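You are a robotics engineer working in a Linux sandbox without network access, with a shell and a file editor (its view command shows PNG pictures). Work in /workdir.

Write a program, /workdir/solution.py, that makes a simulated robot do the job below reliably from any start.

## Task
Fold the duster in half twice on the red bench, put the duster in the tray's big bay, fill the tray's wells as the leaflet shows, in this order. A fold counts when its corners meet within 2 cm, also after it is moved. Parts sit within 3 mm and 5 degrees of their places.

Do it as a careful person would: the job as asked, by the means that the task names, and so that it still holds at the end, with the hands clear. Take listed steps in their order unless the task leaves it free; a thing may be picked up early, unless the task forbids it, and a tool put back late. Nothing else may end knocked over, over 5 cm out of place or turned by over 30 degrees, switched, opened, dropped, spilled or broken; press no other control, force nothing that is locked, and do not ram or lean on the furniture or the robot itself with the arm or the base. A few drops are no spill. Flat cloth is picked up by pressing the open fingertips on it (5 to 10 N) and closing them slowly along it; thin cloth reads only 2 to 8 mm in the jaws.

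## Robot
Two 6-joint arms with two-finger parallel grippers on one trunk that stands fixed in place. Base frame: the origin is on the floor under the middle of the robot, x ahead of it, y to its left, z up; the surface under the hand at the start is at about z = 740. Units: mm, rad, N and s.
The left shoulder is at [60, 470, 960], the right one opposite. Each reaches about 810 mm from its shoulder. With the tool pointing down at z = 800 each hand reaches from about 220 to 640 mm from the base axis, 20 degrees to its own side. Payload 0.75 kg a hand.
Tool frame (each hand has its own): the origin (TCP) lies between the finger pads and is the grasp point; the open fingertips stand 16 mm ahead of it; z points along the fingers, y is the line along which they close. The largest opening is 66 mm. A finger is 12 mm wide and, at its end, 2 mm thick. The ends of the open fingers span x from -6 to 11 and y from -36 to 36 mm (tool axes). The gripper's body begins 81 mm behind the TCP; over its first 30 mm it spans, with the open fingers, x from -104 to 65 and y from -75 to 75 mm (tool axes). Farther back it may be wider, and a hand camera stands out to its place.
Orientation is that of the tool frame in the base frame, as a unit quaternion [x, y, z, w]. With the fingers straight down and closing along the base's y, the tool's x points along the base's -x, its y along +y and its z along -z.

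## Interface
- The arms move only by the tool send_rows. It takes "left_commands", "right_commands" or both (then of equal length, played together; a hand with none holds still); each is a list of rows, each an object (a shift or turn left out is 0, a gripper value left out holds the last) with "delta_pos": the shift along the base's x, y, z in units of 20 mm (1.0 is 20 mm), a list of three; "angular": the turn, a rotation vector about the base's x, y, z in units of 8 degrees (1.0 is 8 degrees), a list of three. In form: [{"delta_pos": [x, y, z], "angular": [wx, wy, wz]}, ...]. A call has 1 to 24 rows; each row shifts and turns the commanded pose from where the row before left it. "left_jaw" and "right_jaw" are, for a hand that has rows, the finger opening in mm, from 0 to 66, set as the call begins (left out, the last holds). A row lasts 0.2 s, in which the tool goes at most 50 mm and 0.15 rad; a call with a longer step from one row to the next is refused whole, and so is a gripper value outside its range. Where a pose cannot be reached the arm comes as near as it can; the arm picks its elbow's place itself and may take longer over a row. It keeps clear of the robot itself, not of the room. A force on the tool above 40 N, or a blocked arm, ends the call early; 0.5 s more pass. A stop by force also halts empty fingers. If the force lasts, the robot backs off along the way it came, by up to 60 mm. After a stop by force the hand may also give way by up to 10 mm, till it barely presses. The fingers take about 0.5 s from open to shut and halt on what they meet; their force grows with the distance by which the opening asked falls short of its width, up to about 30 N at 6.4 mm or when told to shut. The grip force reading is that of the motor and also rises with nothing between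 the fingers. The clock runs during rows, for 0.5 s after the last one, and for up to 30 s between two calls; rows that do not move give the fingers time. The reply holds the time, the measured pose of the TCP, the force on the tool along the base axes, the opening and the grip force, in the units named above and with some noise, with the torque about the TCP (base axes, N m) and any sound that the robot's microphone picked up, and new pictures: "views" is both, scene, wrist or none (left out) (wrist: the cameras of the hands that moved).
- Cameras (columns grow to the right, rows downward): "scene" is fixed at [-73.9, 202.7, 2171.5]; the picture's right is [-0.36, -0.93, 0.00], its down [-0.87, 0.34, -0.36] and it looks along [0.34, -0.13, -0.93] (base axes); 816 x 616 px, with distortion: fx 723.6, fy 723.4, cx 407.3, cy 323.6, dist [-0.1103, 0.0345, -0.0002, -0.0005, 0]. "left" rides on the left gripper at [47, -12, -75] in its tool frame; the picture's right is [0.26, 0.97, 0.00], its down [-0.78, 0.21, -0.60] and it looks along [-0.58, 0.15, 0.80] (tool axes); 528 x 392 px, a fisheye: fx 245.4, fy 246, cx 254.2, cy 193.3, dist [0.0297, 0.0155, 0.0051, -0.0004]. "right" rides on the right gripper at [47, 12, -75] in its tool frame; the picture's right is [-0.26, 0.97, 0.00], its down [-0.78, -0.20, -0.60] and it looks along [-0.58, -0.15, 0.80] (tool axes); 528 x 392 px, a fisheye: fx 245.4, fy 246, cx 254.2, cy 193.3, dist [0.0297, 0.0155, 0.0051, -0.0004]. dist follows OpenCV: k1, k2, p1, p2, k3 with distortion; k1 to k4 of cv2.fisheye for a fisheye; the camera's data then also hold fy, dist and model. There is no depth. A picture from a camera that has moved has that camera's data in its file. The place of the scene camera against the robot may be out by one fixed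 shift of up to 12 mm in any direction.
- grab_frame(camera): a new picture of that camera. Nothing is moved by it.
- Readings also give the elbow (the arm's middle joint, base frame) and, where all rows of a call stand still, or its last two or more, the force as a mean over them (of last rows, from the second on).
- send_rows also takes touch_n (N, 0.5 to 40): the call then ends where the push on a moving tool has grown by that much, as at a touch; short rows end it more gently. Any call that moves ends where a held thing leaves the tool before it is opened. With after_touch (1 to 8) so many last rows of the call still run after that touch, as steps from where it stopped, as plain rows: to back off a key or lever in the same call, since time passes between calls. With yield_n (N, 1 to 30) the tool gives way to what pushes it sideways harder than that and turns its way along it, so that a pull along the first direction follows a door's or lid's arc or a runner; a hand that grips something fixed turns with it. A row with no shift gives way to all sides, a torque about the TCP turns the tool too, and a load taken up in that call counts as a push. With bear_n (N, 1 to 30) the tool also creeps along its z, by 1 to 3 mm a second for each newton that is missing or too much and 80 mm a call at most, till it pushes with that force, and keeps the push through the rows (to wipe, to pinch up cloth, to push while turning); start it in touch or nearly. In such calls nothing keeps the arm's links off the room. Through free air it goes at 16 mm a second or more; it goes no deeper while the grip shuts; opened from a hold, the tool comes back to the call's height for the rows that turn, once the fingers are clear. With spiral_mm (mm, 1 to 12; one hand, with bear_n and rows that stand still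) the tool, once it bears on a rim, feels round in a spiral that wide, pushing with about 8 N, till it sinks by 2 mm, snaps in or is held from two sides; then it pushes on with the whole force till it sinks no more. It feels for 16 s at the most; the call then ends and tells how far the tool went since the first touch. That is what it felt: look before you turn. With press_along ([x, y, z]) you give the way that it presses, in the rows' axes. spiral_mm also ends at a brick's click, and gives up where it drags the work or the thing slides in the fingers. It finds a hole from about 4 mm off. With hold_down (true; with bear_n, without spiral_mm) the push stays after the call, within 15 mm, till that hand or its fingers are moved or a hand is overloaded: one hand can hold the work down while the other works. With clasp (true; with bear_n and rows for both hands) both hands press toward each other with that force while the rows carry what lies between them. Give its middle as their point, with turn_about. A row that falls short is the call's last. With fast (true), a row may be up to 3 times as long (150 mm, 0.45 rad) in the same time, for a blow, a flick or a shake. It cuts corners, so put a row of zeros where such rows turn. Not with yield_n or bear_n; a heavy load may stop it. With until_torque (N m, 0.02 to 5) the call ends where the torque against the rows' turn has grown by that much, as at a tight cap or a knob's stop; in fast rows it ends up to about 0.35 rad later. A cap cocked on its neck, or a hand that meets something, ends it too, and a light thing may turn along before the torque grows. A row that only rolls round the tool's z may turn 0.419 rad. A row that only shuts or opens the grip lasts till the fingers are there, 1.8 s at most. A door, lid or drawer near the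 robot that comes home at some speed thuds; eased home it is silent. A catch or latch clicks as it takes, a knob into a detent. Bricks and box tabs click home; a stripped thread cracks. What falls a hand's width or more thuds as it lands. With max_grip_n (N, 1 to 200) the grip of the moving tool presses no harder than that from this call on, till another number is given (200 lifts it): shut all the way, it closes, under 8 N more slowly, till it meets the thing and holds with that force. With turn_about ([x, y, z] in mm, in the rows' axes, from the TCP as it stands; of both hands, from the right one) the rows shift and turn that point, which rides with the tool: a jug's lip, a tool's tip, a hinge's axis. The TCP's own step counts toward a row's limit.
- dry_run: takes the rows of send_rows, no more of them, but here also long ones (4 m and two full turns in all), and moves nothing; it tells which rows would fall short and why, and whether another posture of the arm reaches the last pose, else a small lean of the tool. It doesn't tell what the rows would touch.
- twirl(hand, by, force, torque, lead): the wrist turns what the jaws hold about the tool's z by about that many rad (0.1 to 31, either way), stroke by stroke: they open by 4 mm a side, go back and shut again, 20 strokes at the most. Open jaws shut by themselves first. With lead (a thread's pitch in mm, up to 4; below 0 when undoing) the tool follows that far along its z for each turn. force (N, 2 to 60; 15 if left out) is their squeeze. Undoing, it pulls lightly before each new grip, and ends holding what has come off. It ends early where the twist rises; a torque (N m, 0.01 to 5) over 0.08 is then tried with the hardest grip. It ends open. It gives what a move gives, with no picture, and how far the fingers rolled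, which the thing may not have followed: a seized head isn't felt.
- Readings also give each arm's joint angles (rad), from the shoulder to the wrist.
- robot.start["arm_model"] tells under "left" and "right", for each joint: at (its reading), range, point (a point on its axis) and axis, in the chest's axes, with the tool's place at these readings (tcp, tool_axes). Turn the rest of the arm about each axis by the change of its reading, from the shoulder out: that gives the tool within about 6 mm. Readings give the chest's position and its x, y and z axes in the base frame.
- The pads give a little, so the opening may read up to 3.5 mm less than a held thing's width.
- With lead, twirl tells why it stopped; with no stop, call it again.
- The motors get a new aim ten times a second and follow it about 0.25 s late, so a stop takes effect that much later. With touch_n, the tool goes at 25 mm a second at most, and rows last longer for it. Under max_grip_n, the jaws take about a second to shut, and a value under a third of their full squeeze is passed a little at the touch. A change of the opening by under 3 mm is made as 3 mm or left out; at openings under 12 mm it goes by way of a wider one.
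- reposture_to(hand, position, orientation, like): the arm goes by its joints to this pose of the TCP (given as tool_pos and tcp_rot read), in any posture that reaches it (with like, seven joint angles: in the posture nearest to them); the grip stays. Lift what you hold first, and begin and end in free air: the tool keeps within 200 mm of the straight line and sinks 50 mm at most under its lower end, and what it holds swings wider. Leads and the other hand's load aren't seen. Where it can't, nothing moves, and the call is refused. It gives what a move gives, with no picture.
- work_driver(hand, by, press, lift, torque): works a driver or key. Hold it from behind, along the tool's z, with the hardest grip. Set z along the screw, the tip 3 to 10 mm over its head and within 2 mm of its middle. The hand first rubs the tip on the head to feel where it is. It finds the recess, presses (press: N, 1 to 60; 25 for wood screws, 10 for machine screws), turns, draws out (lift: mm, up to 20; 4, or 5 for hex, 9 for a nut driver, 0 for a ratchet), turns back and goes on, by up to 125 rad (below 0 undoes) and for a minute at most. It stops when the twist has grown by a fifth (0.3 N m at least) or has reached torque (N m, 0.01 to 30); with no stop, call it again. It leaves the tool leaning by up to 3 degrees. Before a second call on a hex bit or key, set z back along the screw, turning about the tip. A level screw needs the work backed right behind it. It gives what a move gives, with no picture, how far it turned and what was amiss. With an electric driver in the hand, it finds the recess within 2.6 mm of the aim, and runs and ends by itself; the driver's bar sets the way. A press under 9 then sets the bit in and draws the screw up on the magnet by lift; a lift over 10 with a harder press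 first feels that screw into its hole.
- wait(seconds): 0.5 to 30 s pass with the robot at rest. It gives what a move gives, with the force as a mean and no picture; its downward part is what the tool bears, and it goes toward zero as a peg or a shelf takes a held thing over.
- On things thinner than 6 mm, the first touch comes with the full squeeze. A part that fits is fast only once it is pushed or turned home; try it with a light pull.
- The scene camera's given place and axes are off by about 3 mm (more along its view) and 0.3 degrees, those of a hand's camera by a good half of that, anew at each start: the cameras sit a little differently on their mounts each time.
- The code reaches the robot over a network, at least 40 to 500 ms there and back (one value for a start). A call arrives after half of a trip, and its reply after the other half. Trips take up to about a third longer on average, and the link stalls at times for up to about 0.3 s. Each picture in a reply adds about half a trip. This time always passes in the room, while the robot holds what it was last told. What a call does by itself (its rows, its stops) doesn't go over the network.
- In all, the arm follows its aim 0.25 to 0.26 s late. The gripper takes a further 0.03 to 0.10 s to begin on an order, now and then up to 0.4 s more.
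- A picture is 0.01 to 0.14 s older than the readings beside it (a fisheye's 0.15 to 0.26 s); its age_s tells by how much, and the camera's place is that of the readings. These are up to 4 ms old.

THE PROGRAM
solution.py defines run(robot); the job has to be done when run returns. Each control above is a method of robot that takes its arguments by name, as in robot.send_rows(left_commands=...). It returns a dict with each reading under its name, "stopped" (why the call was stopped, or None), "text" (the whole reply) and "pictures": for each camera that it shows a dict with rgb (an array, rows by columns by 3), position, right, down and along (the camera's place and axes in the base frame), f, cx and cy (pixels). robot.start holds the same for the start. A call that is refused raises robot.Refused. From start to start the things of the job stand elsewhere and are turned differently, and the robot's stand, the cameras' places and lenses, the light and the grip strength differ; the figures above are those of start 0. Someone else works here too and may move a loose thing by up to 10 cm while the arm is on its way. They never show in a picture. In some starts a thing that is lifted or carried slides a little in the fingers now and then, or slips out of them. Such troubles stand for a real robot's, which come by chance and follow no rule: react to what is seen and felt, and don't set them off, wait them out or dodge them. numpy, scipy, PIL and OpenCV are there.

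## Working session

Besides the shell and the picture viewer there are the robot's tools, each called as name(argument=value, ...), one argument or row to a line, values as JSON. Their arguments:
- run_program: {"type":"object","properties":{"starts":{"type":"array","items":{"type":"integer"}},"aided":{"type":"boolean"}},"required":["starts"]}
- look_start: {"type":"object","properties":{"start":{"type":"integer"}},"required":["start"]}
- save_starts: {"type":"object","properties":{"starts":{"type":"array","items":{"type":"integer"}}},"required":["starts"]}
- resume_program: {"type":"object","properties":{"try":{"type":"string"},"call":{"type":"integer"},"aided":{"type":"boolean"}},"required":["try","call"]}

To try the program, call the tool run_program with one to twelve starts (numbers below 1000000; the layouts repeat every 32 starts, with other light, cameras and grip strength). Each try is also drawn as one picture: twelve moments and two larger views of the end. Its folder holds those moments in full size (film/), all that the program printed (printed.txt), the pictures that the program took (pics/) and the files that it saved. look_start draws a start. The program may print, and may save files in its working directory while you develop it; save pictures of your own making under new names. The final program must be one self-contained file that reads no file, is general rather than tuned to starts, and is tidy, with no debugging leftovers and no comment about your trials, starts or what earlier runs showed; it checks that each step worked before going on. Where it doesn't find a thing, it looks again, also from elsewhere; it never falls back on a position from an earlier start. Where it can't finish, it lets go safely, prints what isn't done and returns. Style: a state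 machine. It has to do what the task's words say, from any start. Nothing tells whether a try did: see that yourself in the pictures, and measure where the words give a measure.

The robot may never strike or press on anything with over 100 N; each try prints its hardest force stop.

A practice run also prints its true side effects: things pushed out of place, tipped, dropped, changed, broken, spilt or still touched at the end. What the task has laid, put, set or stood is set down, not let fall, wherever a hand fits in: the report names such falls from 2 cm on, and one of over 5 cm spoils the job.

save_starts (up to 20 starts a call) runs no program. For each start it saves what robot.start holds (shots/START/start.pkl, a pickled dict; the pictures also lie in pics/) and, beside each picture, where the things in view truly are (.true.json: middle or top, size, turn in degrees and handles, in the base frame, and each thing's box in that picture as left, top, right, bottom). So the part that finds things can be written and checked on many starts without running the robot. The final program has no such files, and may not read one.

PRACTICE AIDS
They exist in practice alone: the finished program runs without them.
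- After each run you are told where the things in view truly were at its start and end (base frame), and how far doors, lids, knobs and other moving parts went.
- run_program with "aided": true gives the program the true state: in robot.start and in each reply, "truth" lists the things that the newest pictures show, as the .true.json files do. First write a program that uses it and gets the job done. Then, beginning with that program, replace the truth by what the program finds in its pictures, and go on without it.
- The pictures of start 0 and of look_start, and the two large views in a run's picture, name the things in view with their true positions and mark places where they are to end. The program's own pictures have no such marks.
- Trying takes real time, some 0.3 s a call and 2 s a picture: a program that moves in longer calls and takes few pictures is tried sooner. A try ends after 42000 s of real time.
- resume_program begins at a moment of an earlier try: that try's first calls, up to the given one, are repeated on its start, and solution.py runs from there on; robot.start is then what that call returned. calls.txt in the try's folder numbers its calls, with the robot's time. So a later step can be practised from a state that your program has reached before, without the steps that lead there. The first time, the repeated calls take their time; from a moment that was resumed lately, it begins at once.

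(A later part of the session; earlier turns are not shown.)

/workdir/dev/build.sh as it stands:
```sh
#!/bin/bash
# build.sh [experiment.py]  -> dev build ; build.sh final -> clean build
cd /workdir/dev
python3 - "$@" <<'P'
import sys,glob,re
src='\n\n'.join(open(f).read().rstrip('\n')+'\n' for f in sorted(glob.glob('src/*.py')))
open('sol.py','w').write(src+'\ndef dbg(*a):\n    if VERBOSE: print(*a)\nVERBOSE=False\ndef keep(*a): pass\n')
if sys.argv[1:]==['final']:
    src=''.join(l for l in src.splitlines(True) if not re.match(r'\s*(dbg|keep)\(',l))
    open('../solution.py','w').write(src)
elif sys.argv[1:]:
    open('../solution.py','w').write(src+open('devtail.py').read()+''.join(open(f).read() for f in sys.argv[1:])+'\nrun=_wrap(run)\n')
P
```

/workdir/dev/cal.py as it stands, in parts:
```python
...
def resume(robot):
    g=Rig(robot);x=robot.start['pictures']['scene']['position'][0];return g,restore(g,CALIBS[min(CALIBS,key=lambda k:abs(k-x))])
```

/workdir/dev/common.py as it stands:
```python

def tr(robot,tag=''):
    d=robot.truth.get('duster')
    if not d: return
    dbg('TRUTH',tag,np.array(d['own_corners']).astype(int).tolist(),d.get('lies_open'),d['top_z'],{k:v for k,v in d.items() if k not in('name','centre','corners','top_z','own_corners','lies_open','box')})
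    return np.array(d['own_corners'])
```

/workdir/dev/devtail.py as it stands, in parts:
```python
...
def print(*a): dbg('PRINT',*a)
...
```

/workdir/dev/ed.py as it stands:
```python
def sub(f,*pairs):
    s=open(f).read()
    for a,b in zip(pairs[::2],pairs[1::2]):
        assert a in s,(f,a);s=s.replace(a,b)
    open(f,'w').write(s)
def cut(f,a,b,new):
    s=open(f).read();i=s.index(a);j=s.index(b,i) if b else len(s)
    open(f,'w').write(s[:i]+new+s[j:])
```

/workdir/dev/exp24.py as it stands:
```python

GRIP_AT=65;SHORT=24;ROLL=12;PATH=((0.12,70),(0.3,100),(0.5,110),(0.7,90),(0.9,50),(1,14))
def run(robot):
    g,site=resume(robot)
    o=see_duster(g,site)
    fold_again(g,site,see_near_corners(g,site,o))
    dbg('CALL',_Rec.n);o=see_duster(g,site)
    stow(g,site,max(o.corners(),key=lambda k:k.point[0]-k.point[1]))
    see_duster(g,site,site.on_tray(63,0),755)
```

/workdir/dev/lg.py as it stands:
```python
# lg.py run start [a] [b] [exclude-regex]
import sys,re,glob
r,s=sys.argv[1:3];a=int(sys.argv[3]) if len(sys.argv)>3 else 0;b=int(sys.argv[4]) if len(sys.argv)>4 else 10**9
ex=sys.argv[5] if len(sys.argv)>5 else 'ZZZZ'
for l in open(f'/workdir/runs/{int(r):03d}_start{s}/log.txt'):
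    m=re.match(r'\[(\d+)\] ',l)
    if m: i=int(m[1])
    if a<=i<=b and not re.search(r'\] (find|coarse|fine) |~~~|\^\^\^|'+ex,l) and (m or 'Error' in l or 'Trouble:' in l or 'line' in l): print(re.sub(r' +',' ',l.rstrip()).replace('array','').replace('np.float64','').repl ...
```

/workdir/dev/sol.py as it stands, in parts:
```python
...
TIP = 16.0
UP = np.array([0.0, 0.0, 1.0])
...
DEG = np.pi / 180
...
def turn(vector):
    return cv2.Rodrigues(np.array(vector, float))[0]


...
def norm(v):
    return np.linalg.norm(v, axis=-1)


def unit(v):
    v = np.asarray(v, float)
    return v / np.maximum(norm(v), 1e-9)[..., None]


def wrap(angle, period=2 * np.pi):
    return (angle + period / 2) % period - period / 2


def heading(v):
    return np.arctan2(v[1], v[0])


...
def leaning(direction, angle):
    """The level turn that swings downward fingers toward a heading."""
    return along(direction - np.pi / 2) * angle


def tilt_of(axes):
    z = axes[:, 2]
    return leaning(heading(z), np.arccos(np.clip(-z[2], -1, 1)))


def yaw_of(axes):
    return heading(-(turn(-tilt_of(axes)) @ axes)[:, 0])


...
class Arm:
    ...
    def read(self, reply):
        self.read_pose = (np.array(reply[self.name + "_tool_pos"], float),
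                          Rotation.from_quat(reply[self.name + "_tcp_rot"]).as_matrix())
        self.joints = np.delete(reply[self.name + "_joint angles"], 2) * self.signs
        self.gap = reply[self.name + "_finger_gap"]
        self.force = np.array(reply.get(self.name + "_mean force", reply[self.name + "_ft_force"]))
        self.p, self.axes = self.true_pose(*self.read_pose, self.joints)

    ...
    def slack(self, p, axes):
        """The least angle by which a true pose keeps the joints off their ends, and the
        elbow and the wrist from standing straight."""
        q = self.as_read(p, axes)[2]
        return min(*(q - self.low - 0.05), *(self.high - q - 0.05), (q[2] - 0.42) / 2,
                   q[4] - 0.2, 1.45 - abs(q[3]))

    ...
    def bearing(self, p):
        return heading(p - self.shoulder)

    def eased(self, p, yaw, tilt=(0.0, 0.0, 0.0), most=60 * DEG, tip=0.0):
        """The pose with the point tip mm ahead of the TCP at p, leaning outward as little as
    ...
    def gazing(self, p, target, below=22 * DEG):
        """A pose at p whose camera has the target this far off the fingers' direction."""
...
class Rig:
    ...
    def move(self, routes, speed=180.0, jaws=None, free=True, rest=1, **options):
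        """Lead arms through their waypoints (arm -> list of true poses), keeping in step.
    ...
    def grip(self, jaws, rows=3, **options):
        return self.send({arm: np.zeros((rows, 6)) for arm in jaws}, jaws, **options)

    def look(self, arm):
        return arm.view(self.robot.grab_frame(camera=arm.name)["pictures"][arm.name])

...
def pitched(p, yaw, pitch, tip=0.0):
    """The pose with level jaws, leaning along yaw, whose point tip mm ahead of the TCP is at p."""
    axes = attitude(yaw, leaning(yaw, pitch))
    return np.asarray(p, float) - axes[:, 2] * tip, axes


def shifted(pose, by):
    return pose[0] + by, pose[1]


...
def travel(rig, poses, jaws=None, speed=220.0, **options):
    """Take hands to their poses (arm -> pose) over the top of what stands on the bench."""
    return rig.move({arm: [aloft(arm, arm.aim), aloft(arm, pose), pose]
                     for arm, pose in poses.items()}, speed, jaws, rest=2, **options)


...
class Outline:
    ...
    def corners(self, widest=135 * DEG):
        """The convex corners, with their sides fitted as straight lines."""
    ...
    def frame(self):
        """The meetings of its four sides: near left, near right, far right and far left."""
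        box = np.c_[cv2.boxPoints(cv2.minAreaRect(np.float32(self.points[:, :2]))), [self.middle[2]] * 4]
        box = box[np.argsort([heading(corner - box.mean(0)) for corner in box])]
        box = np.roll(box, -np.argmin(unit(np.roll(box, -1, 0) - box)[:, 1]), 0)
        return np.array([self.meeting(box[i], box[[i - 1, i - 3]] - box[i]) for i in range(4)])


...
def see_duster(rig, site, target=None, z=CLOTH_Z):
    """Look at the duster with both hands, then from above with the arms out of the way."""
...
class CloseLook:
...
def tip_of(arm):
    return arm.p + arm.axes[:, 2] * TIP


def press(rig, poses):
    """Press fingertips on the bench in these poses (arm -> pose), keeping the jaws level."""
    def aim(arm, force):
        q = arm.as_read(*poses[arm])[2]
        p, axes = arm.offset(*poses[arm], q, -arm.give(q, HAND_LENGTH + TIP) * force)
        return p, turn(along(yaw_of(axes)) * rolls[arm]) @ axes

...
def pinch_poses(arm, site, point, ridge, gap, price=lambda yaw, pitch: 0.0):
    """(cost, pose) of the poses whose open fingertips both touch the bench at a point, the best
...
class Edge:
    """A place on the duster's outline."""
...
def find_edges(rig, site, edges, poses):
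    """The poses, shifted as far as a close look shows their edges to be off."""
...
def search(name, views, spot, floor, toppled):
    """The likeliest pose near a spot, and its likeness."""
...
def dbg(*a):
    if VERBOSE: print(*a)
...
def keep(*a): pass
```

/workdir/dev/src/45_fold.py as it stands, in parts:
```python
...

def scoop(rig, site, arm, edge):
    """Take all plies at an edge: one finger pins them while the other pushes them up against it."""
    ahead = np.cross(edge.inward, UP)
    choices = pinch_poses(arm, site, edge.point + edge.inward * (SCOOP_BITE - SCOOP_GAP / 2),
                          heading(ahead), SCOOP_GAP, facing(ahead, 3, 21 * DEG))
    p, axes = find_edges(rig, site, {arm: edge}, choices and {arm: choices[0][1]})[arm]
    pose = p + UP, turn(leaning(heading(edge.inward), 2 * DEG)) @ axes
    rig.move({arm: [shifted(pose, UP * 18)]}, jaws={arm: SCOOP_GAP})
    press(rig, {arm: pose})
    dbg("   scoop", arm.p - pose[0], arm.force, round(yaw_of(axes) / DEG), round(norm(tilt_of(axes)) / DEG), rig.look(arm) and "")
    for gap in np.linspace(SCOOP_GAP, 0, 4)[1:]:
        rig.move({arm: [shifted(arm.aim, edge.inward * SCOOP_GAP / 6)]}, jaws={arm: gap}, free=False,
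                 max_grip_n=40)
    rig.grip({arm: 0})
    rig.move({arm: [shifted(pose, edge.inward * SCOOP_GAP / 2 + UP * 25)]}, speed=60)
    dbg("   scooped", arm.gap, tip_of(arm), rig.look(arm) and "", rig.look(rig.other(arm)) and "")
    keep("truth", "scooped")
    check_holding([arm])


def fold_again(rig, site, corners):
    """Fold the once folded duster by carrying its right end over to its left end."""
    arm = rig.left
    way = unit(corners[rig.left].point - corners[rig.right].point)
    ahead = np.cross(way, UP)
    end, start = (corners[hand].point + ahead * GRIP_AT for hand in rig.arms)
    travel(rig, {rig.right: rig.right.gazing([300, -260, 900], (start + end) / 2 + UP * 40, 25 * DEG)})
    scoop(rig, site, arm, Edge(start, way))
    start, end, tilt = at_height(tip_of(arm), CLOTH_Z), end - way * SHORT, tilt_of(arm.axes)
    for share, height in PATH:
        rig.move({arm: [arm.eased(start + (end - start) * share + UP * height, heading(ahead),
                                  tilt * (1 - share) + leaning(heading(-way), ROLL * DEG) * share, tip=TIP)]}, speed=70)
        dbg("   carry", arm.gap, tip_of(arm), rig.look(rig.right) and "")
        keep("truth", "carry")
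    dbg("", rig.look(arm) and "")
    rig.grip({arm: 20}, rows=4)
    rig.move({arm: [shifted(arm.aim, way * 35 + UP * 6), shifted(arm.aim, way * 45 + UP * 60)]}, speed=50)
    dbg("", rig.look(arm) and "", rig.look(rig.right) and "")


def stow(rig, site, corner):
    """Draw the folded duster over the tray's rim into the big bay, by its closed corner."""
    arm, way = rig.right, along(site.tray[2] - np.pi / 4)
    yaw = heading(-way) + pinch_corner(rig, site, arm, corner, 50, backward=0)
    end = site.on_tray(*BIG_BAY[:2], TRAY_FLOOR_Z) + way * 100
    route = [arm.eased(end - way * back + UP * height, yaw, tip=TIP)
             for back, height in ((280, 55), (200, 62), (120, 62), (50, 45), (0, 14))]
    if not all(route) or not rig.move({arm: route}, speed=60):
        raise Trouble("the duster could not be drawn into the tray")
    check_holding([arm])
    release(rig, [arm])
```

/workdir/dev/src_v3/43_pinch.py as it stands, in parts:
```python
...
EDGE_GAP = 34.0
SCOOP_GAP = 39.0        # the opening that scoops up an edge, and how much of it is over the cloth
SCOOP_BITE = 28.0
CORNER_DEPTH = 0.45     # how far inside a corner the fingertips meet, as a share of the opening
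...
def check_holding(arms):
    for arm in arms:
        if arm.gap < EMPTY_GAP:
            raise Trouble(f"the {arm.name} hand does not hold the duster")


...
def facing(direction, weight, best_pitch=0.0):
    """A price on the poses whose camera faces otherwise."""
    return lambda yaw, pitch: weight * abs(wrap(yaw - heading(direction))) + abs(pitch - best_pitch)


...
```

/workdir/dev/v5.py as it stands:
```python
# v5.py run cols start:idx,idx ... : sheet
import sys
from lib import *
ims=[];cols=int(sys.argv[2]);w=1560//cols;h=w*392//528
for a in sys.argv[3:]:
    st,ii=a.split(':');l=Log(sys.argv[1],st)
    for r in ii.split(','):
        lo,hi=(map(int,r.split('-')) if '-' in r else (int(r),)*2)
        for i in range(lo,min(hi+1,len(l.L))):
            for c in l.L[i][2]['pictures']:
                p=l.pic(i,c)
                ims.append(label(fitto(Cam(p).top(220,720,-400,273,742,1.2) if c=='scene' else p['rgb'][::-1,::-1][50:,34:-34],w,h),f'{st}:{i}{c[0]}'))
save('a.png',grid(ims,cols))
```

View /workdir/tmp/a.png

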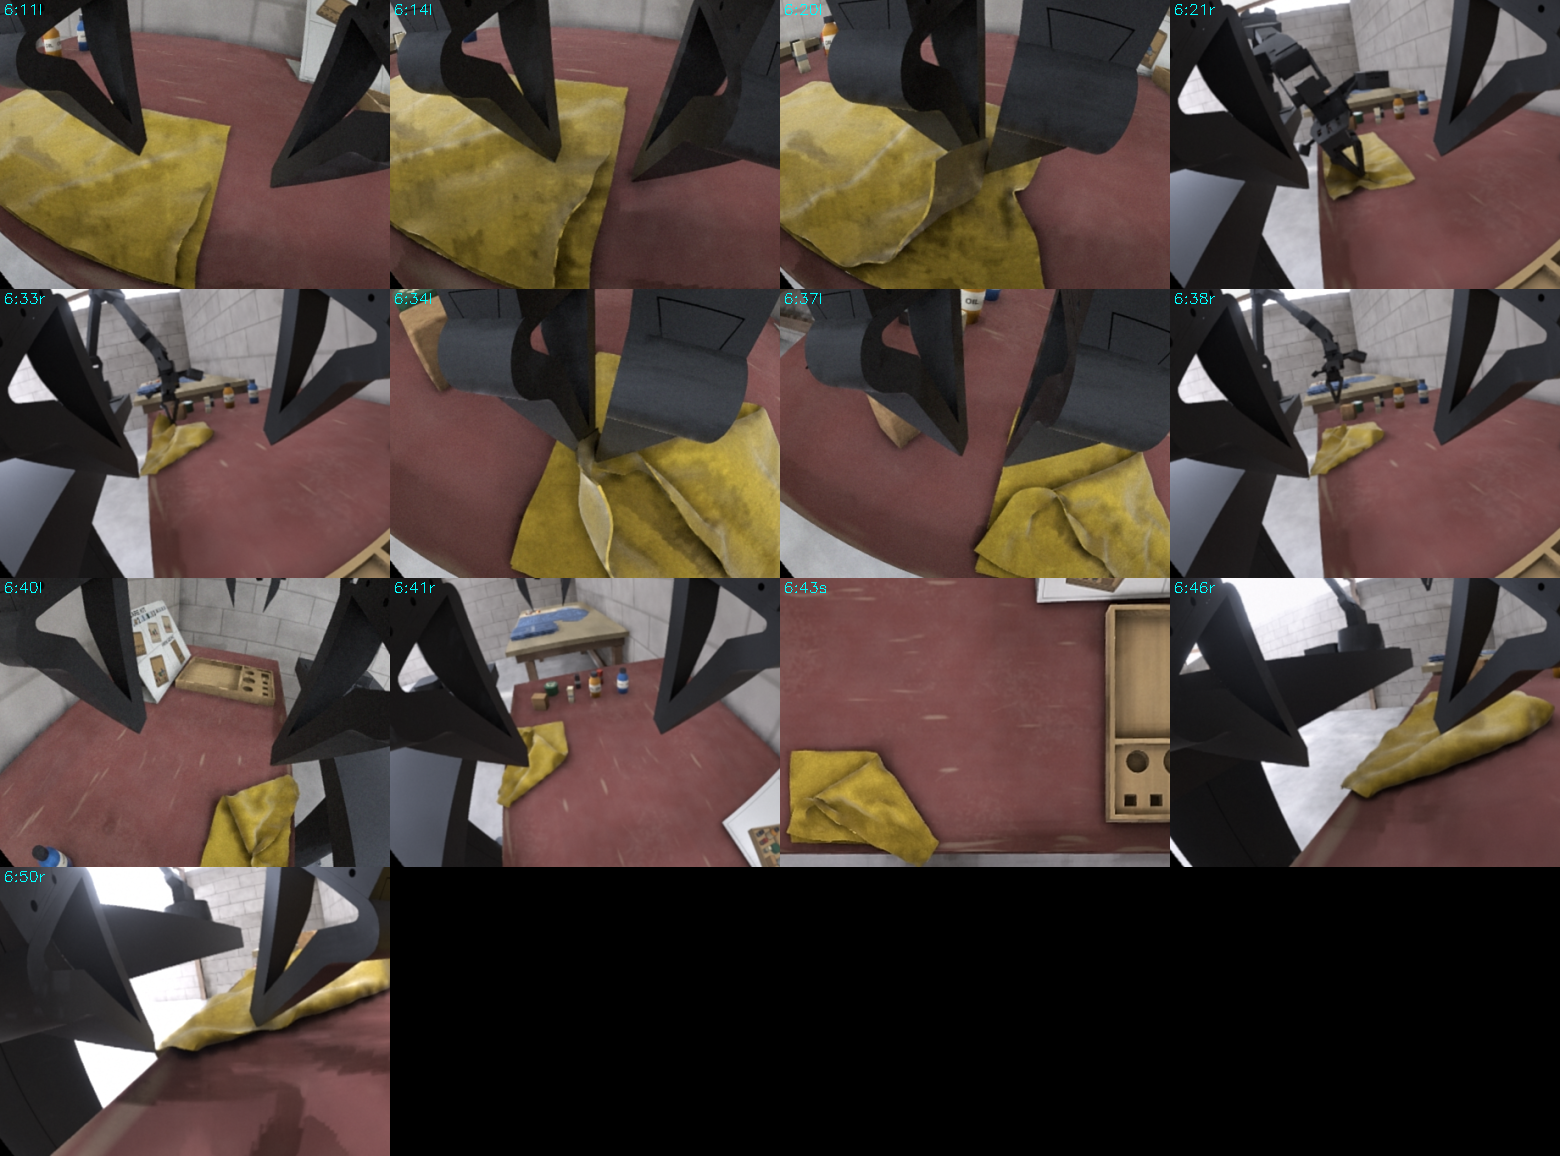

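```bash
cd /workdir/dev; cat > exp26.py <<'E'

def trial(g,site,arm,edge,gap,bite,roll,lead,roll2=0):
    ahead=np.cross(edge.inward,UP)
    ch=pinch_poses(arm,site,edge.point+edge.inward*(bite-gap/2),heading(ahead),gap,lambda y,p:20*abs(wrap(y-heading(ahead),np.pi))+.3*abs(wrap(y-arm.bearing(edge.point))))
    ch=[c for c in ch if arm.slack(*c[1])>.1]
    p,axes=find_edges(g,site,{arm:edge},{arm:ch[0][1]})[arm]
    rl=lambda a:(lambda ax:(p+axes[:,2]*TIP-ax[:,2]*TIP+UP*(gap/2*np.sin(roll*DEG)),ax))(turn(leaning(heading(edge.inward),a*DEG))@axes)
    pose=rl(roll)
    g.move({arm:[shifted(pose,UP*18)]},jaws={arm:gap});press(g,{arm:pose});p0=tip_of(arm)
    for o in np.linspace(gap,0,4)[1:]:
        ax=turn(leaning(heading(edge.inward),roll2/3*DEG))@arm.aim[1]
        g.move({arm:[(arm.aim[0]+(arm.aim[1]-ax)[:,2]*TIP+edge.inward*(gap/6+lead*(o>gap/2)),ax)]},jaws={arm:o},free=False,max_grip_n=40)
    g.grip({arm:0});d=tip_of(arm)-p0
    g.move({arm:[shifted(pose,edge.inward*(gap/2+5)+UP*35)]},speed=60,rest=2)
    g.look(arm);dbg('TRIAL',arm.name,gap,bite,roll,lead,roll2,'gap',arm.gap,d)
    g.move({arm:[shifted(pose,edge.inward*(gap/2-5)+UP*5)]},speed=60)
    g.grip({arm:20},rows=4)
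    g.move({arm:[shifted(arm.aim,-edge.inward*30),shifted(arm.aim,-edge.inward*30+UP*60)]},speed=60)
def run(robot):
    g,site=resume(robot);L,R=g.arms
    for params in ((52,42,2,4),(42,32,5,4,6),(32,21,3,4)):
        F=see_duster(g,site).frame();way=unit(F[0]-F[1]);inw=np.cross(way,UP)
        for arm,e in ((L,Edge((F[0]+F[3])/2,-way)),(R,Edge((F[1]+F[2])/2,way)),(L,Edge(F[0]-way*105,inw)),(R,Edge(F[1]+way*105,inw))):
            try: trial(g,site,arm,e,*params)
            except Trouble as t: dbg(t)
            travel(g,{arm:arm.eased(np.array([330,arm.side*300,930.]),0)})
E
./build.sh common.py cal.py exp26.py
```

```text
(no output)
```

resume_program(
  try="038_start24",
  call=226,
  aided=true,
)

```text
start 24: the program ran to its end; ended at 796 s after 179 calls; force stops 0; side effects: none; picture: runs/046_start24/film.png
truly, at the start (base frame, mm): duster middle [451.0, 9.0, 758.0], its own corners [[377.0, 108.0, 741.0], [442.0, 40.0, 741.0], [514.0, -133.0, 741.0], [383.0, 34.0, 747.0]], 27% lying open; red bench top [590.0, 0.0, 740.0], turned -90.0 degrees; tray's big bay top [531.0, -305.0, 748.0], turned -90.0 degrees; oil bottle middle [587.0, 505.0, 785.0], turned 15.0 degrees; beeswax tin middle [322.0, 267.0, 758.0], turned 168.0 degrees; soap bottle middle [384.0, 448.0, 785.0], turned -89.0 degrees; black filler stick middle [712.0, 379.0, 768.0], turned 149.0 degrees; red filler stick middle [492.0, 252.0, 768.0], turned 163.0 degrees; cream filler stick middle [612.0, 178.0, 768.0], turned 69.0 degrees; cork rubber middle [630.0, 272.0, 765.0], turned 65.0 degrees; wooden kit tray middle [468.0, -305.0, 756.0], turned -90.0 degrees
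truly, at the end (base frame, mm): duster middle [391.0, 33.0, 744.0], its own corners [[315.0, -117.0, 747.0], [297.0, -96.0, 741.0], [326.0, 187.0, 741.0], [352.0, 171.0, 742.0]], 46% lying open; red bench top [590.0, 0.0, 740.0], turned -90.0 degrees; tray's big bay top [531.0, -305.0, 748.0], turned -90.0 degrees; oil bottle middle [587.0, 505.0, 785.0], turned 15.0 degrees; beeswax tin middle [322.0, 267.0, 758.0], turned 168.0 degrees; soap bottle middle [384.0, 448.0, 785.0], turned -89.0 degrees; black filler stick middle [712.0, 379.0, 768.0], turned 149.0 degrees; red filler stick middle [503.0, 292.0, 768.0], turned 158.0 degrees; cream filler stick middle [564.0, 352.0, 768.0], turned 76.0 degrees; cork rubber middle [630.0, 272.0, 765.0], turned 65.0 degrees; wooden kit tray middle [468.0, -305.0, 756.0], turned -90.0 degrees
```

```bash
cd /workdir/dev; python3 lg.py 46 24 0 999 'press |frame|edge [lr]'; python3 v5.py 46 4 24:$(grep TRIAL ../runs/046_start24/log.txt | sed 's/\[\([0-9]*\)\].*/\1/' | paste -sd,)
```

```text
[5] see 0.51 [165. 318.] [(314,-116,93),(469,-109,88),(466,200,91),(311,202,76)]
[5] TRUTH [[326,-124,745],[320,-116,752],[321,194,743],[324,193,741]] 0.49 [12. 4.]
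[16] TRIAL left 52 42 2 4 0 gap 2.20 [ 1.1 -28.6 0.8]
[30] TRIAL right 52 42 2 4 0 gap 4.00 [ 4.7 29.9 1. ]
[45] TRIAL left 52 42 2 4 0 gap 2.00 [28.6 -3.7 0.5]
[59] TRIAL right 52 42 2 4 0 gap 2.80 [29.4 2.6 0.3]
[68] see 0.48 [162.3 316.6] [(309,-112,85),(462,-121,93),(467,193,94),(315,187,74)]
[68] TRUTH [[325,-123,745],[318,-118,748],[324,179,741],[342,157,741]] 0.46 [ 9. 28.]
[74] >> stopped in row 2 (left hand): the held thing left the tool; the commanded pose is now the measured one
[78] TRIAL left 42 32 5 4 6 gap 2.40 [ 3.8 -23.4 0.4]
[88] >> stopped in row 2 (right hand): the held thing left the tool; the commanded pose is now the measured one
[92] TRIAL right 42 32 5 4 6 gap 1.80 [ 3.6 19.7 0.6]
[101] >> stopped in row 2 (left hand): the held thing left the tool; the commanded pose is now the measured one
[106] TRIAL left 42 32 5 4 6 gap 1.80 [15.6 -3.5 1.3]
[116] >> stopped in row 2 (right hand): the held thing left the tool; the commanded pose is now the measured one
[120] TRIAL right 42 32 5 4 6 gap 8.40 [17. 1. 0.5]
[129] see 0.47 [160.3 319.5] [(307,-113,149),(444,-126,90),(467,191,86),(316,194,72),(286,-90,121)]
[129] TRUTH [[312,-120,745],[295,-101,741],[326,186,741],[351,170,741]] 0.45 [26. 30.]
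[141] TRIAL left 32 21 3 4 0 gap 3.20 [ -2. -18.5 0.5]
[155] TRIAL right 32 21 3 4 0 gap 1.80 [ 7.4 19.2 0.4]
[170] TRIAL left 32 21 3 4 0 gap 2.20 [19.3 -3.2 0.8]
[176] the duster is not where it was
```

View /workdir/tmp/a.png

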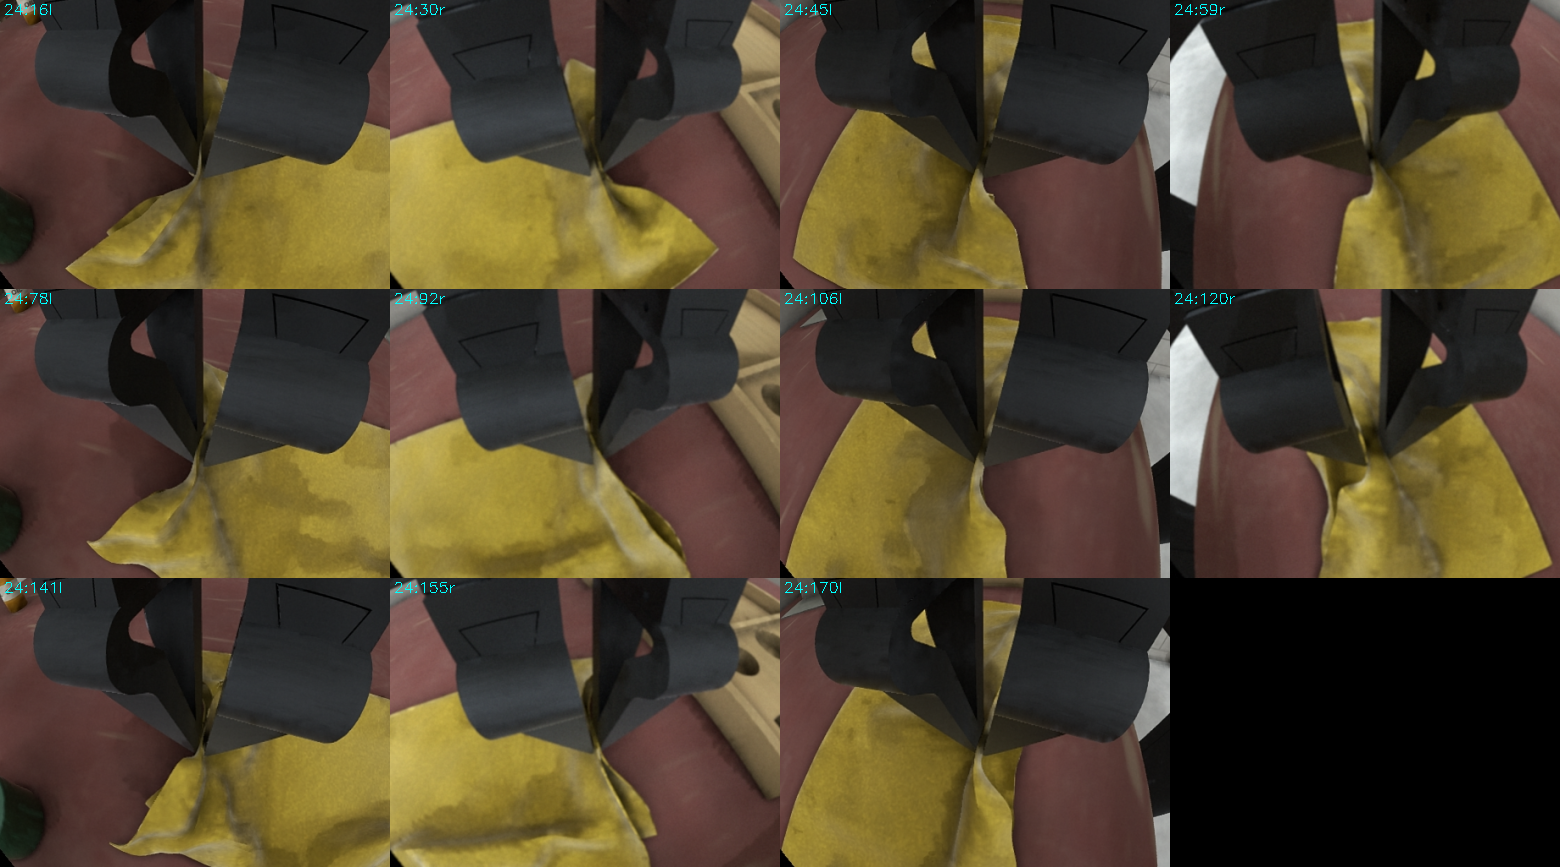

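```bash
cd /workdir/dev; python3 - <<'E'
from ed import *
cut('src/45_fold.py','def scoop','def stow','''def scoop(rig, site, arm, edge):
    """Take all plies at an edge: one finger pins them while the other pushes them up against it.
    Gives the place of the pinning finger."""
    ahead = np.cross(edge.inward, UP)
    choices = pinch_poses(arm, site, edge.point + edge.inward * (SCOOP_BITE - SCOOP_GAP / 2),
                          heading(ahead), SCOOP_GAP, facing(ahead, 3, 21 * DEG))
    p, axes = find_edges(rig, site, {arm: edge}, choices and {arm: choices[0][1]})[arm]
    pose = p + UP, turn(leaning(heading(edge.inward), 2.5 * DEG)) @ axes
    rig.move({arm: [shifted(pose, UP * 18)]}, jaws={arm: SCOOP_GAP})
    press(rig, {arm: pose})
    dbg("   scoop", arm.p - pose[0], arm.force, round(yaw_of(axes) / DEG), round(norm(tilt_of(axes)) / DEG), rig.look(arm) and "")
    for gap, lead in zip(np.linspace(SCOOP_GAP, 0, 4)[1:], (4, 0, 0)):
        rig.move({arm: [shifted(arm.aim, edge.inward * (SCOOP_GAP / 6 + lead))]}, jaws={arm: gap},
                 free=False, max_grip_n=40)
    rig.grip({arm: 0}, rows=4)
    rig.move({arm: [shifted(pose, edge.inward * (SCOOP_GAP / 2 + 20) + UP * 50)]}, speed=60, rest=2)
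    dbg("   scooped", arm.gap, tip_of(arm), rig.look(arm) and "")
    keep("truth", "scooped")
    check_holding([arm])


def fold_again(rig, site, corners):
    """Fold the once folded duster by carrying its right end over to its left end."""
    arm = rig.left
    way = unit(corners[rig.left].point - corners[rig.right].point)
    ahead = np.cross(way, UP)
    end, start = (corners[hand].point + ahead * GRIP_AT for hand in rig.arms)
    travel(rig, {rig.right: rig.right.gazing([300, -260, 900], (start + end) / 2 + UP * 40, 25 * DEG)})
    scoop(rig, site, arm, Edge(start, way))
    start, end = start + way * SCOOP_BITE, end - way * SHORT
    for share, height in PATH:
        rig.move({arm: [pitched(start + (end - start) * share + UP * height, heading(ahead), 18 * DEG, TIP)]}, speed=70)
        dbg("   carry", arm.gap, tip_of(arm), rig.look(arm) and "")
        keep("truth", "carry")
    rig.grip({arm: 24}, rows=4)
    dbg("", rig.look(arm) and "")
    keep("truth", "opened")
    rig.move({arm: [shifted(arm.aim, way * 50), shifted(arm.aim, way * 52 + UP * 30), shifted(arm.aim, way * 30 + UP * 70)]}, speed=50)
    dbg("", rig.look(arm) and "")


''')
sub('src/43_pinch.py','SCOOP_GAP = 39.0','SCOOP_GAP = 42.0','SCOOP_BITE = 28.0','SCOOP_BITE = 32.0')
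sub('exp24.py','GRIP_AT=65;SHORT=24;ROLL=12;PATH=((0.12,70),(0.3,100),(0.5,110),(0.7,90),(0.9,50),(1,14))','GRIP_AT=65;SHORT=28;PATH=((0.3,95),(0.5,105),(0.7,85),(0.9,45),(1,9))')
E
./build.sh common.py cal.py exp24.py
```

```text
(no output)
```

resume_program(
  try="044_start6",
  call=354,
  aided=true,
)

```text
start 6: the program ran to its end; ended at 850 s after 60 calls; force stops 0; side effects: none; picture: runs/047_start6/film.png
truly, at the start (base frame, mm): duster middle [509.0, -80.0, 757.0], its own corners [[474.0, 30.0, 741.0], [503.0, -68.0, 741.0], [572.0, -231.0, 741.0], [477.0, -55.0, 748.0]], 26% lying open; red bench top [590.0, -100.0, 740.0], turned -90.0 degrees; tray's big bay top [531.0, -405.0, 748.0], turned -90.0 degrees; oil bottle middle [542.0, 347.0, 785.0], turned 70.0 degrees; beeswax tin middle [394.0, 71.0, 758.0], turned 31.0 degrees; soap bottle middle [561.0, 267.0, 785.0], turned -111.0 degrees; black filler stick middle [503.0, 169.0, 768.0], turned -102.0 degrees; red filler stick middle [324.0, 51.0, 768.0], turned 113.0 degrees; cream filler stick middle [348.0, 201.0, 768.0], turned 115.0 degrees; cork rubber middle [352.0, 289.0, 765.0], turned -64.0 degrees; wooden kit tray middle [468.0, -405.0, 756.0], turned -90.0 degrees
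truly, at the end (base frame, mm): duster middle [558.0, -428.0, 753.0], its own corners [[488.0, -349.0, 763.0], [488.0, -347.0, 751.0], [486.0, -358.0, 749.0], [482.0, -359.0, 749.0]], 25% lying open; red bench top [590.0, -100.0, 740.0], turned -90.0 degrees; tray's big bay top [531.0, -405.0, 748.0], turned -90.0 degrees; oil bottle middle [542.0, 347.0, 785.0], turned 70.0 degrees; beeswax tin middle [397.0, 419.0, 758.0], turned -6.0 degrees; soap bottle middle [637.0, 338.0, 785.0], turned -94.0 degrees; black filler stick middle [494.0, 419.0, 768.0], turned -96.0 degrees; red filler stick middle [577.0, 418.0, 768.0], turned -145.0 degrees; cream filler stick middle [458.0, 339.0, 768.0], turned 162.0 degrees; cork rubber middle [355.0, 339.0, 765.0], turned -24.0 degrees; wooden kit tray middle [468.0, -405.0, 756.0], turned -90.0 degrees
```

```bash
cd /workdir/dev; python3 lg.py 47 6 9 999 'press |carry [0-9]'; python3 v5.py 47 4 6:14-34,38-60
```

```text
[11] edge left [-0. 0.5 0. ]
[14] scoop [0.4 0.4 1.7] [-4. 8.1 13.8] 0 21
[20] scooped 2.10 [320. -6. 781.8]
[20] TRUTH scooped [[286,-51,774],[264,9,798],[259,247,741],[257,247,741]] 0.43 [68. 2.]
[22] TRUTH carry [[293,-1,834],[274,73,844],[259,247,741],[257,247,741]] 0.37 [2.]
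[24] TRUTH carry [[285,54,842],[280,130,860],[259,247,741],[257,247,741]] 0.29 [2.]
[26] TRUTH carry [[291,102,819],[275,178,839],[259,247,741],[257,247,741]] 0.25 [2.]
[28] TRUTH carry [[287,153,783],[271,223,801],[259,247,741],[258,247,741]] 0.25 [66. 66. 1.]
[30] TRUTH carry [[290,178,761],[269,246,772],[260,249,741],[258,248,741]] 0.24 [32. 33. 2.]
[32]
[32] TRUTH opened [[268,229,785],[266,253,760],[260,249,741],[258,248,741]] 0.24 [35. 49. 49. 20. 21. 2.]
[34]
[34] CALL 37
[39] see 0.26 [163.8 167.2] [(247,107,98),(410,107,93),(401,268,103),(254,261,79)]
[39] frame [[255.0,262.0],[248.0,98.0],[410.0,105.0],[412.0,266.0]]
[39] TRUTH [[259,258,756],[257,257,742],[259,248,741],[257,248,741]] 0.25 [14. 18. 18. 9. 9. 2.]
[41] close look right [0.6 4. 0. ] 78
[44] pressed [('r',90,36,([0.9,5.1,6.7]),([-6.,-9.,11.]),'')]
[46] pinched [1.8] [([391.5,124.6,749.5])]
[57] see 0.26 [162.6 167.5] [(486,-510,110),(624,-507,132),(629,-349,85),(480,-345,97)]
[57] frame [[476.0,-342.0],[475.0,-509.0],[628.0,-516.0],[640.0,-353.0]]
[57] TRUTH [[488,-349,763],[488,-347,751],[486,-358,749],[482,-359,749]] 0.25 [12. 17. 18. 11. 14. 4.]
```

View /workdir/tmp/a.png

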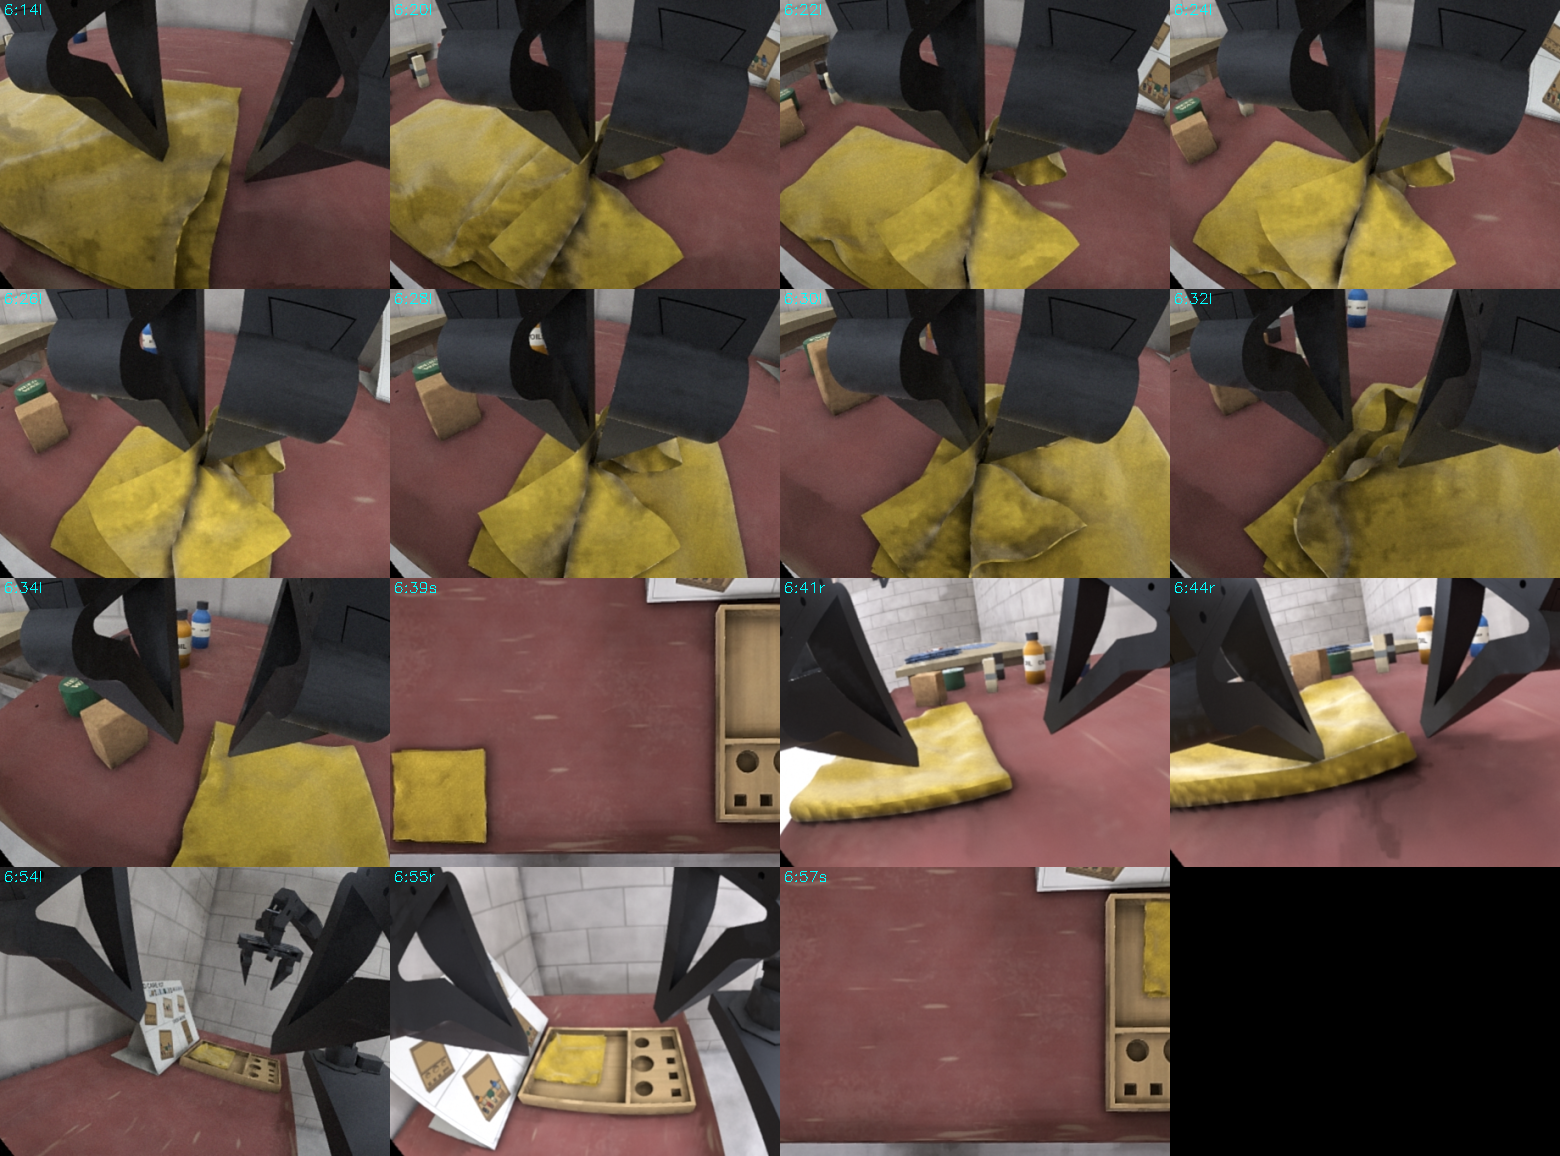

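```bash
cd /workdir/dev; python3 st.py 40; grep -h -B7 "get at the duster's corner" ../runs/040_start{0,4,7,8,9}/log.txt | grep -v "press\|STATE\|frame" | sed 's/  */ /g;s/array//g;s/, /,/g' | cut -c1-170 | grep "nearest\|PRINT\|go \[" | head -50
```

```text
## 0 |find_@38 0.30 |clear:bee@49 |clear:oil@70 0.30 |shake@94 0.88 |F1@148 b15 b8 |shake@151 0.76 |sprea@200 0.90 |F1@220 b0 b6 0.50[14 34] |F2@242 b1 b13 rim7 rim10 rim12 rim12 !lower ply of folded duster could not be pinc 0.45 |sprea@305 !left hand does not hold duster 0.46 |shake@325 !left hand can't get at duster's corner 0.23 |shake@351 !right hand does not hold duster 0.24 |shake@366 !right hand can't get at duster's corner 0.23 |shake@407 !left hand can't get at duster's corner 0.27 |shake@449 !right hand can't get at duster's corner !duster is not folded and in big bay; beeswax
## 3 |find_@38 0.27 |clear:soa@45 |clear:red@62 |clear:cor@81 |clear:cre@99 !there is no room to stand cream filler stick FORCE@112 |find_:cre@118 0.27 |clear:cre@135 !left hand has no way to grasp cream filler s |find_:cre@135 0.27 |clear:cre@152 !left hand has no way to grasp cream filler s |find_:cre@152 0.27 |clear:cre@169 !left hand has no way to grasp cream filler s |find_:cre@169 0.27 |clear:cre@186 !left hand has no way to grasp cream filler s |find_:cre@186 0.27 !duster is not folded and in big bay; beeswax
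## 4 |find_@38 0.28 |clear:oil@45 |clear:cor@63 |clear:cre@80 |clear:bee@96 |clear:soa@113 0.28 |shake@135 0.83 |sprea@184 0.81 |F1@205 b4 b2 0.50[16 18] |F2@227 b7 b14 rim26 0.27[48 28 23 22 46 34] |stow@259 TIDY 0.29[25 15] |shake@289 !left hand can't get at duster's corner 0.22[24 39] |shake@314 !left hand can't get at duster's corner 0.24 |shake@339 !left hand can't get at duster's corner 0.23 |shake@364 !left hand can't get at duster's corner 0.24 |shake@390 0.39 |shake@439 0.82 |F1@489 b7 b1 0.46[16] |F2@511 b2 b1 rim2 rim-1 rim23 0.26 |stow@566 TIDY 0.25[42 56 69 42 41 43] |check@606 0.22[20 37 36 42 27 31] |stow@612 !right hand can't get at duster's corner |check@613 0.22[20 37 36 42 27 31] |stow@618 !right hand can't get at duster's corner |check@619 0.22[20 37 36 42 27 31] |stow@624 !right hand can't get at duster's corner |check@625 0.22[20 37 36 42 27 31] !beeswax tin is not in its well; soap bottle 
## 6 |find_@39 0.26 |clear:cor@50 |clear:soa@66 |clear:cre@81 |clear:bla@98 |clear:bee@115 |clear:red@132 0.26 |shake@154 0.73 |shake@203 0.48 |sprea@251 0.70 |shake@273 0.86 |F1@328 b2 b2 0.48[15 2] |F2@350 b3 b3 rim5 rim34 0.28 |stow@399 TIDY 0.28[32 25] |check@441 0.29[36 11] 0.29[36 11] |shake@452 !duster lies out of reach 0.29 |shake@457 !duster lies out of reach 0.29 |shake@462 !duster lies out of reach 0.29 |shake@467 !duster lies out of reach !duster is not folded and in big bay; beeswax
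## 7 |find_@40 0.28 |clear:cre@47 |clear:bee@63 |clear:red@79 |clear:soa@97 |clear:bla@113 0.28 |shake@137 0.90 |F1@190 b6 b3 0.49[1 32] |F2@212 b5 b10 rim14 rim37 0.26 |shake@256 !right hand does not hold duster 0.27 |shake@271 !left hand can't get at duster's corner 0.16 |shake@297 !left hand can't get at duster's corner 0.24 |shake@322 !right hand does not hold duster 0.24 |shake@337 0.92 |F1@389 b3 b2 0.48[43 33] |F2@411 b30 b24 rim4 rim31 0.27 |shake@454 !duster is not folded and in big bay; beeswax
## 8 |find_@38 0.30 |clear:red@45 |clear:bla@62 |clear:bee@77 |clear:cor@95 0.30 |shake@120 0.65 |clear:cre@169 0.65 |shake@194 0.68 |shake@243 0.92 |F1@292 b3 b2 0.48[9 8] |F2@314 b2 b8 rim0 rim1 rim30 0.27 |stow@376 TIDY 0.24[38 34 24 43 32 13] |check@417 0.22[18 26 9 11 16 24] 0.22[18 26 9 11 16 24] |shake@428 !duster is not where it was 0.22 |shake@438 !duster is not where it was 0.22 |shake@448 !duster is not where it was 0.22 |shake@458 !duster is not where it was 0.22 |shake@468 !duster is not where it was 0.22 |shake@478 !duster is not where it was !duster is not folded and in big bay; beeswax
## 9 |find_@38 0.21 |clear:soa@44 |clear:bee@58 |clear:bla@74 |clear:oil@92 0.21 |shake@115 0.77 |sprea@165 0.85 |F1@185 b1 b6 0.50[3 22] |F2@208 b2 b0 rim21 rim53 !hands can't get at duster's edges 0.41 |shake@252 !left hand can't get at duster's corner 0.22 |shake@279 !left hand can't get at duster's corner 0.18 |shake@304 FORCE@323 0.44 |shake@353 0.71 |sprea@402 0.82 |F1@423 b0 b15 |shake@426 !hands have no room to hold duster there 0.35 |shake@475 !duster is not folded and in big bay; beeswax
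## 22 |find_@38 0.28 |shake@49 0.81 |F1@99 b3 b12 |sprea@102 0.85 |F1@123 b3 b1 0.50[11 12] |F2@146 b2 b7 rim1 rim-1 rim13 rim25 !lower ply of folded duster could not be pinc 0.40 |shake@207 0.84 |F1@255 b2 b7 |sprea@258 0.85 |F1@278 b2 b0 0.50[11 28] |F2@302 b13 b8 rim29 !hands have no room to hold duster there 0.31 |shake@333 0.81 |sprea@382 0.82 |F1@403 b4 b2 0.50[16 21] |F2@426 b5 b2 FORCE@432 FORCE@440 rim31 0.26 |stow@470 TIDY 0.24[33 20 21] !right hand can't get at duster's corner |check@501 0.24[33 20 21] |stow@506 !right hand can't get at duster's corner |check@511 0.24[33 20 21] |stow@516 !right hand can't get at duster's corner |check@521 0.24[33 20 21] |stow@526 !right hand can't get at duster's corner |check@531 0.24[33 20 21] |stow@536 !right hand can't get at duster's corner |check@541 0.24[33 20 21] |stow@546 !right hand can't get at duster's corner |check@551 0.24[33 20 21] !duster is not folded and in big bay; beeswax
[339] nearest corner [405. -32.3 742. ] 61.71
[339] PRINT shake_out: the left hand can't get at the duster's corner
[389] go [(2.0,([ 359.,193.,1019.]),-90,1),(2.2,([358.,-77.,998.]),22,1)]
[390] go [(2.0,([ 216.,197.,1016.]),-90,0),(2.2,([ 217.,-75.,1017.]),22,0)]
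[392] go [(2.0,([536.,193.,794.]),-90,0),(2.2,([535.,-74.,796.]),22,9)]
[397] nearest corner [437.5 167.1 742. ] 96.63
[397] PRINT shake_out: the right hand can't get at the duster's corner
[431] go [(2.5,([ 359.,223.,1007.]),-70,1),(2.5,([ 354.,-102.,1014.]),90,1)]
[432] go [(2.5,([ 216.,219.,1017.]),-70,0),(2.5,([ 221.,-100.,1013.]),90,0)]
[434] go [(2.5,([535.,219.,794.]),-69,0),(2.5,([533.,-98.,798.]),90,4)]
[439] nearest corner [471.5 24.9 742. ] 113.98
[439] PRINT shake_out: the left hand can't get at the duster's corner
[462] nearest corner [495.5 86.8 742. ] 98.44
[462] PRINT shake_out: the right hand can't get at the duster's corner
[302] nearest corner [469.6 -78.7 742. ] 97.39
[302] PRINT shake_out: the left hand can't get at the duster's corner
[327] nearest corner [501.9 -1.1 742. ] 94.21
[327] PRINT shake_out: the left hand can't get at the duster's corner
[352] nearest corner [458.8 -20.3 742. ] 89.29
[352] PRINT shake_out: the left hand can't get at the duster's corner
[378] nearest corner [475.7 3.4 742. ] 89.07
[378] PRINT shake_out: the left hand can't get at the duster's corner
[613] PRINT stow: the right hand can't get at the duster's corner
[619] PRINT stow: the right hand can't get at the duster's corner
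[625] PRINT stow: the right hand can't get at the duster's corner
[285] nearest corner [542.2 -93.2 742. ] 102.48
[285] PRINT shake_out: the left hand can't get at the duster's corner
[310] nearest corner [492.4 -51.6 742. ] 108.90
[310] PRINT shake_out: the left hand can't get at the duster's corner
[267] nearest corner [522.1 -35.6 742. ] 122.70
[267] PRINT shake_out: the left hand can't get at the duster's corner
[292] nearest corner [572.5 -42. 742. ] 94.09
[292] PRINT shake_out: the left hand can't get at the duster's corner
```

```bash
cd /workdir/dev; cat > t7.py <<'E'
import re,glob,numpy as np
for d in sorted(glob.glob('/workdir/runs/0[1-4]*_start*'),key=lambda d:(int(d.split('start')[1].split('_')[0]),d)):
    try: T=open(d+'/log.txt').read().split('\n')
    except: continue
    out=[]
    for i,l in enumerate(T):
        m=re.search(r'TRUTH +(\[\[.*\]\]) ([\d.]+)',l)
        if m and float(m[2])>.74:
            C=np.array(eval(m[1]));s=np.cross(C[2]-C[0],C[3]-C[1])[2]
            far=np.argsort(-C[:,0])[:2]
            t=('+' if s>0 else '-')+','.join(str(c[2]-741)+('f' if k in far else '') for k,c in enumerate(C))
            if t not in out: out.append(t)
    if out: print(d.split('/')[-1],' '.join(out))
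E
python3 t7.py
```

```text
040_start0 +8f,11,0,22f -8f,5f,6,0 +2,17,12f,5f
014_start1 +6f,0,3,1f -1,30f,1f,16 +22f,3f,14,0
033_start1 -1,30f,1f,16
036_start1 -1,30f,1f,16
037_start1 -1,30f,1f,16
040_start4 -14f,19f,0,0 +14,0,10f,0f +3,28f,30f,4
040_start6 -18f,9,0,24f
044_start6 -18f,9,0,24f
040_start7 +9f,0,20,28f -3,11f,4f,0
040_start8 +5,1,0f,13f
040_start9 -8f,8f,1,0 +0,12,2f,2f +0,15,3f,1f
018_start21 -4f,20f,0,0
040_start22 +3f,21f,0,0 -4,7,24f,6f +10f,10f,2,4 -5,7,13f,5f +17f,0,5,22f -6,0f,5f,0
014_start24 +4,29f,5f,0 -3f,4,0,11f +4,34f,6f,0
038_start24 -3f,4,0,11f
043_start24 -3f,4,0,11f
```

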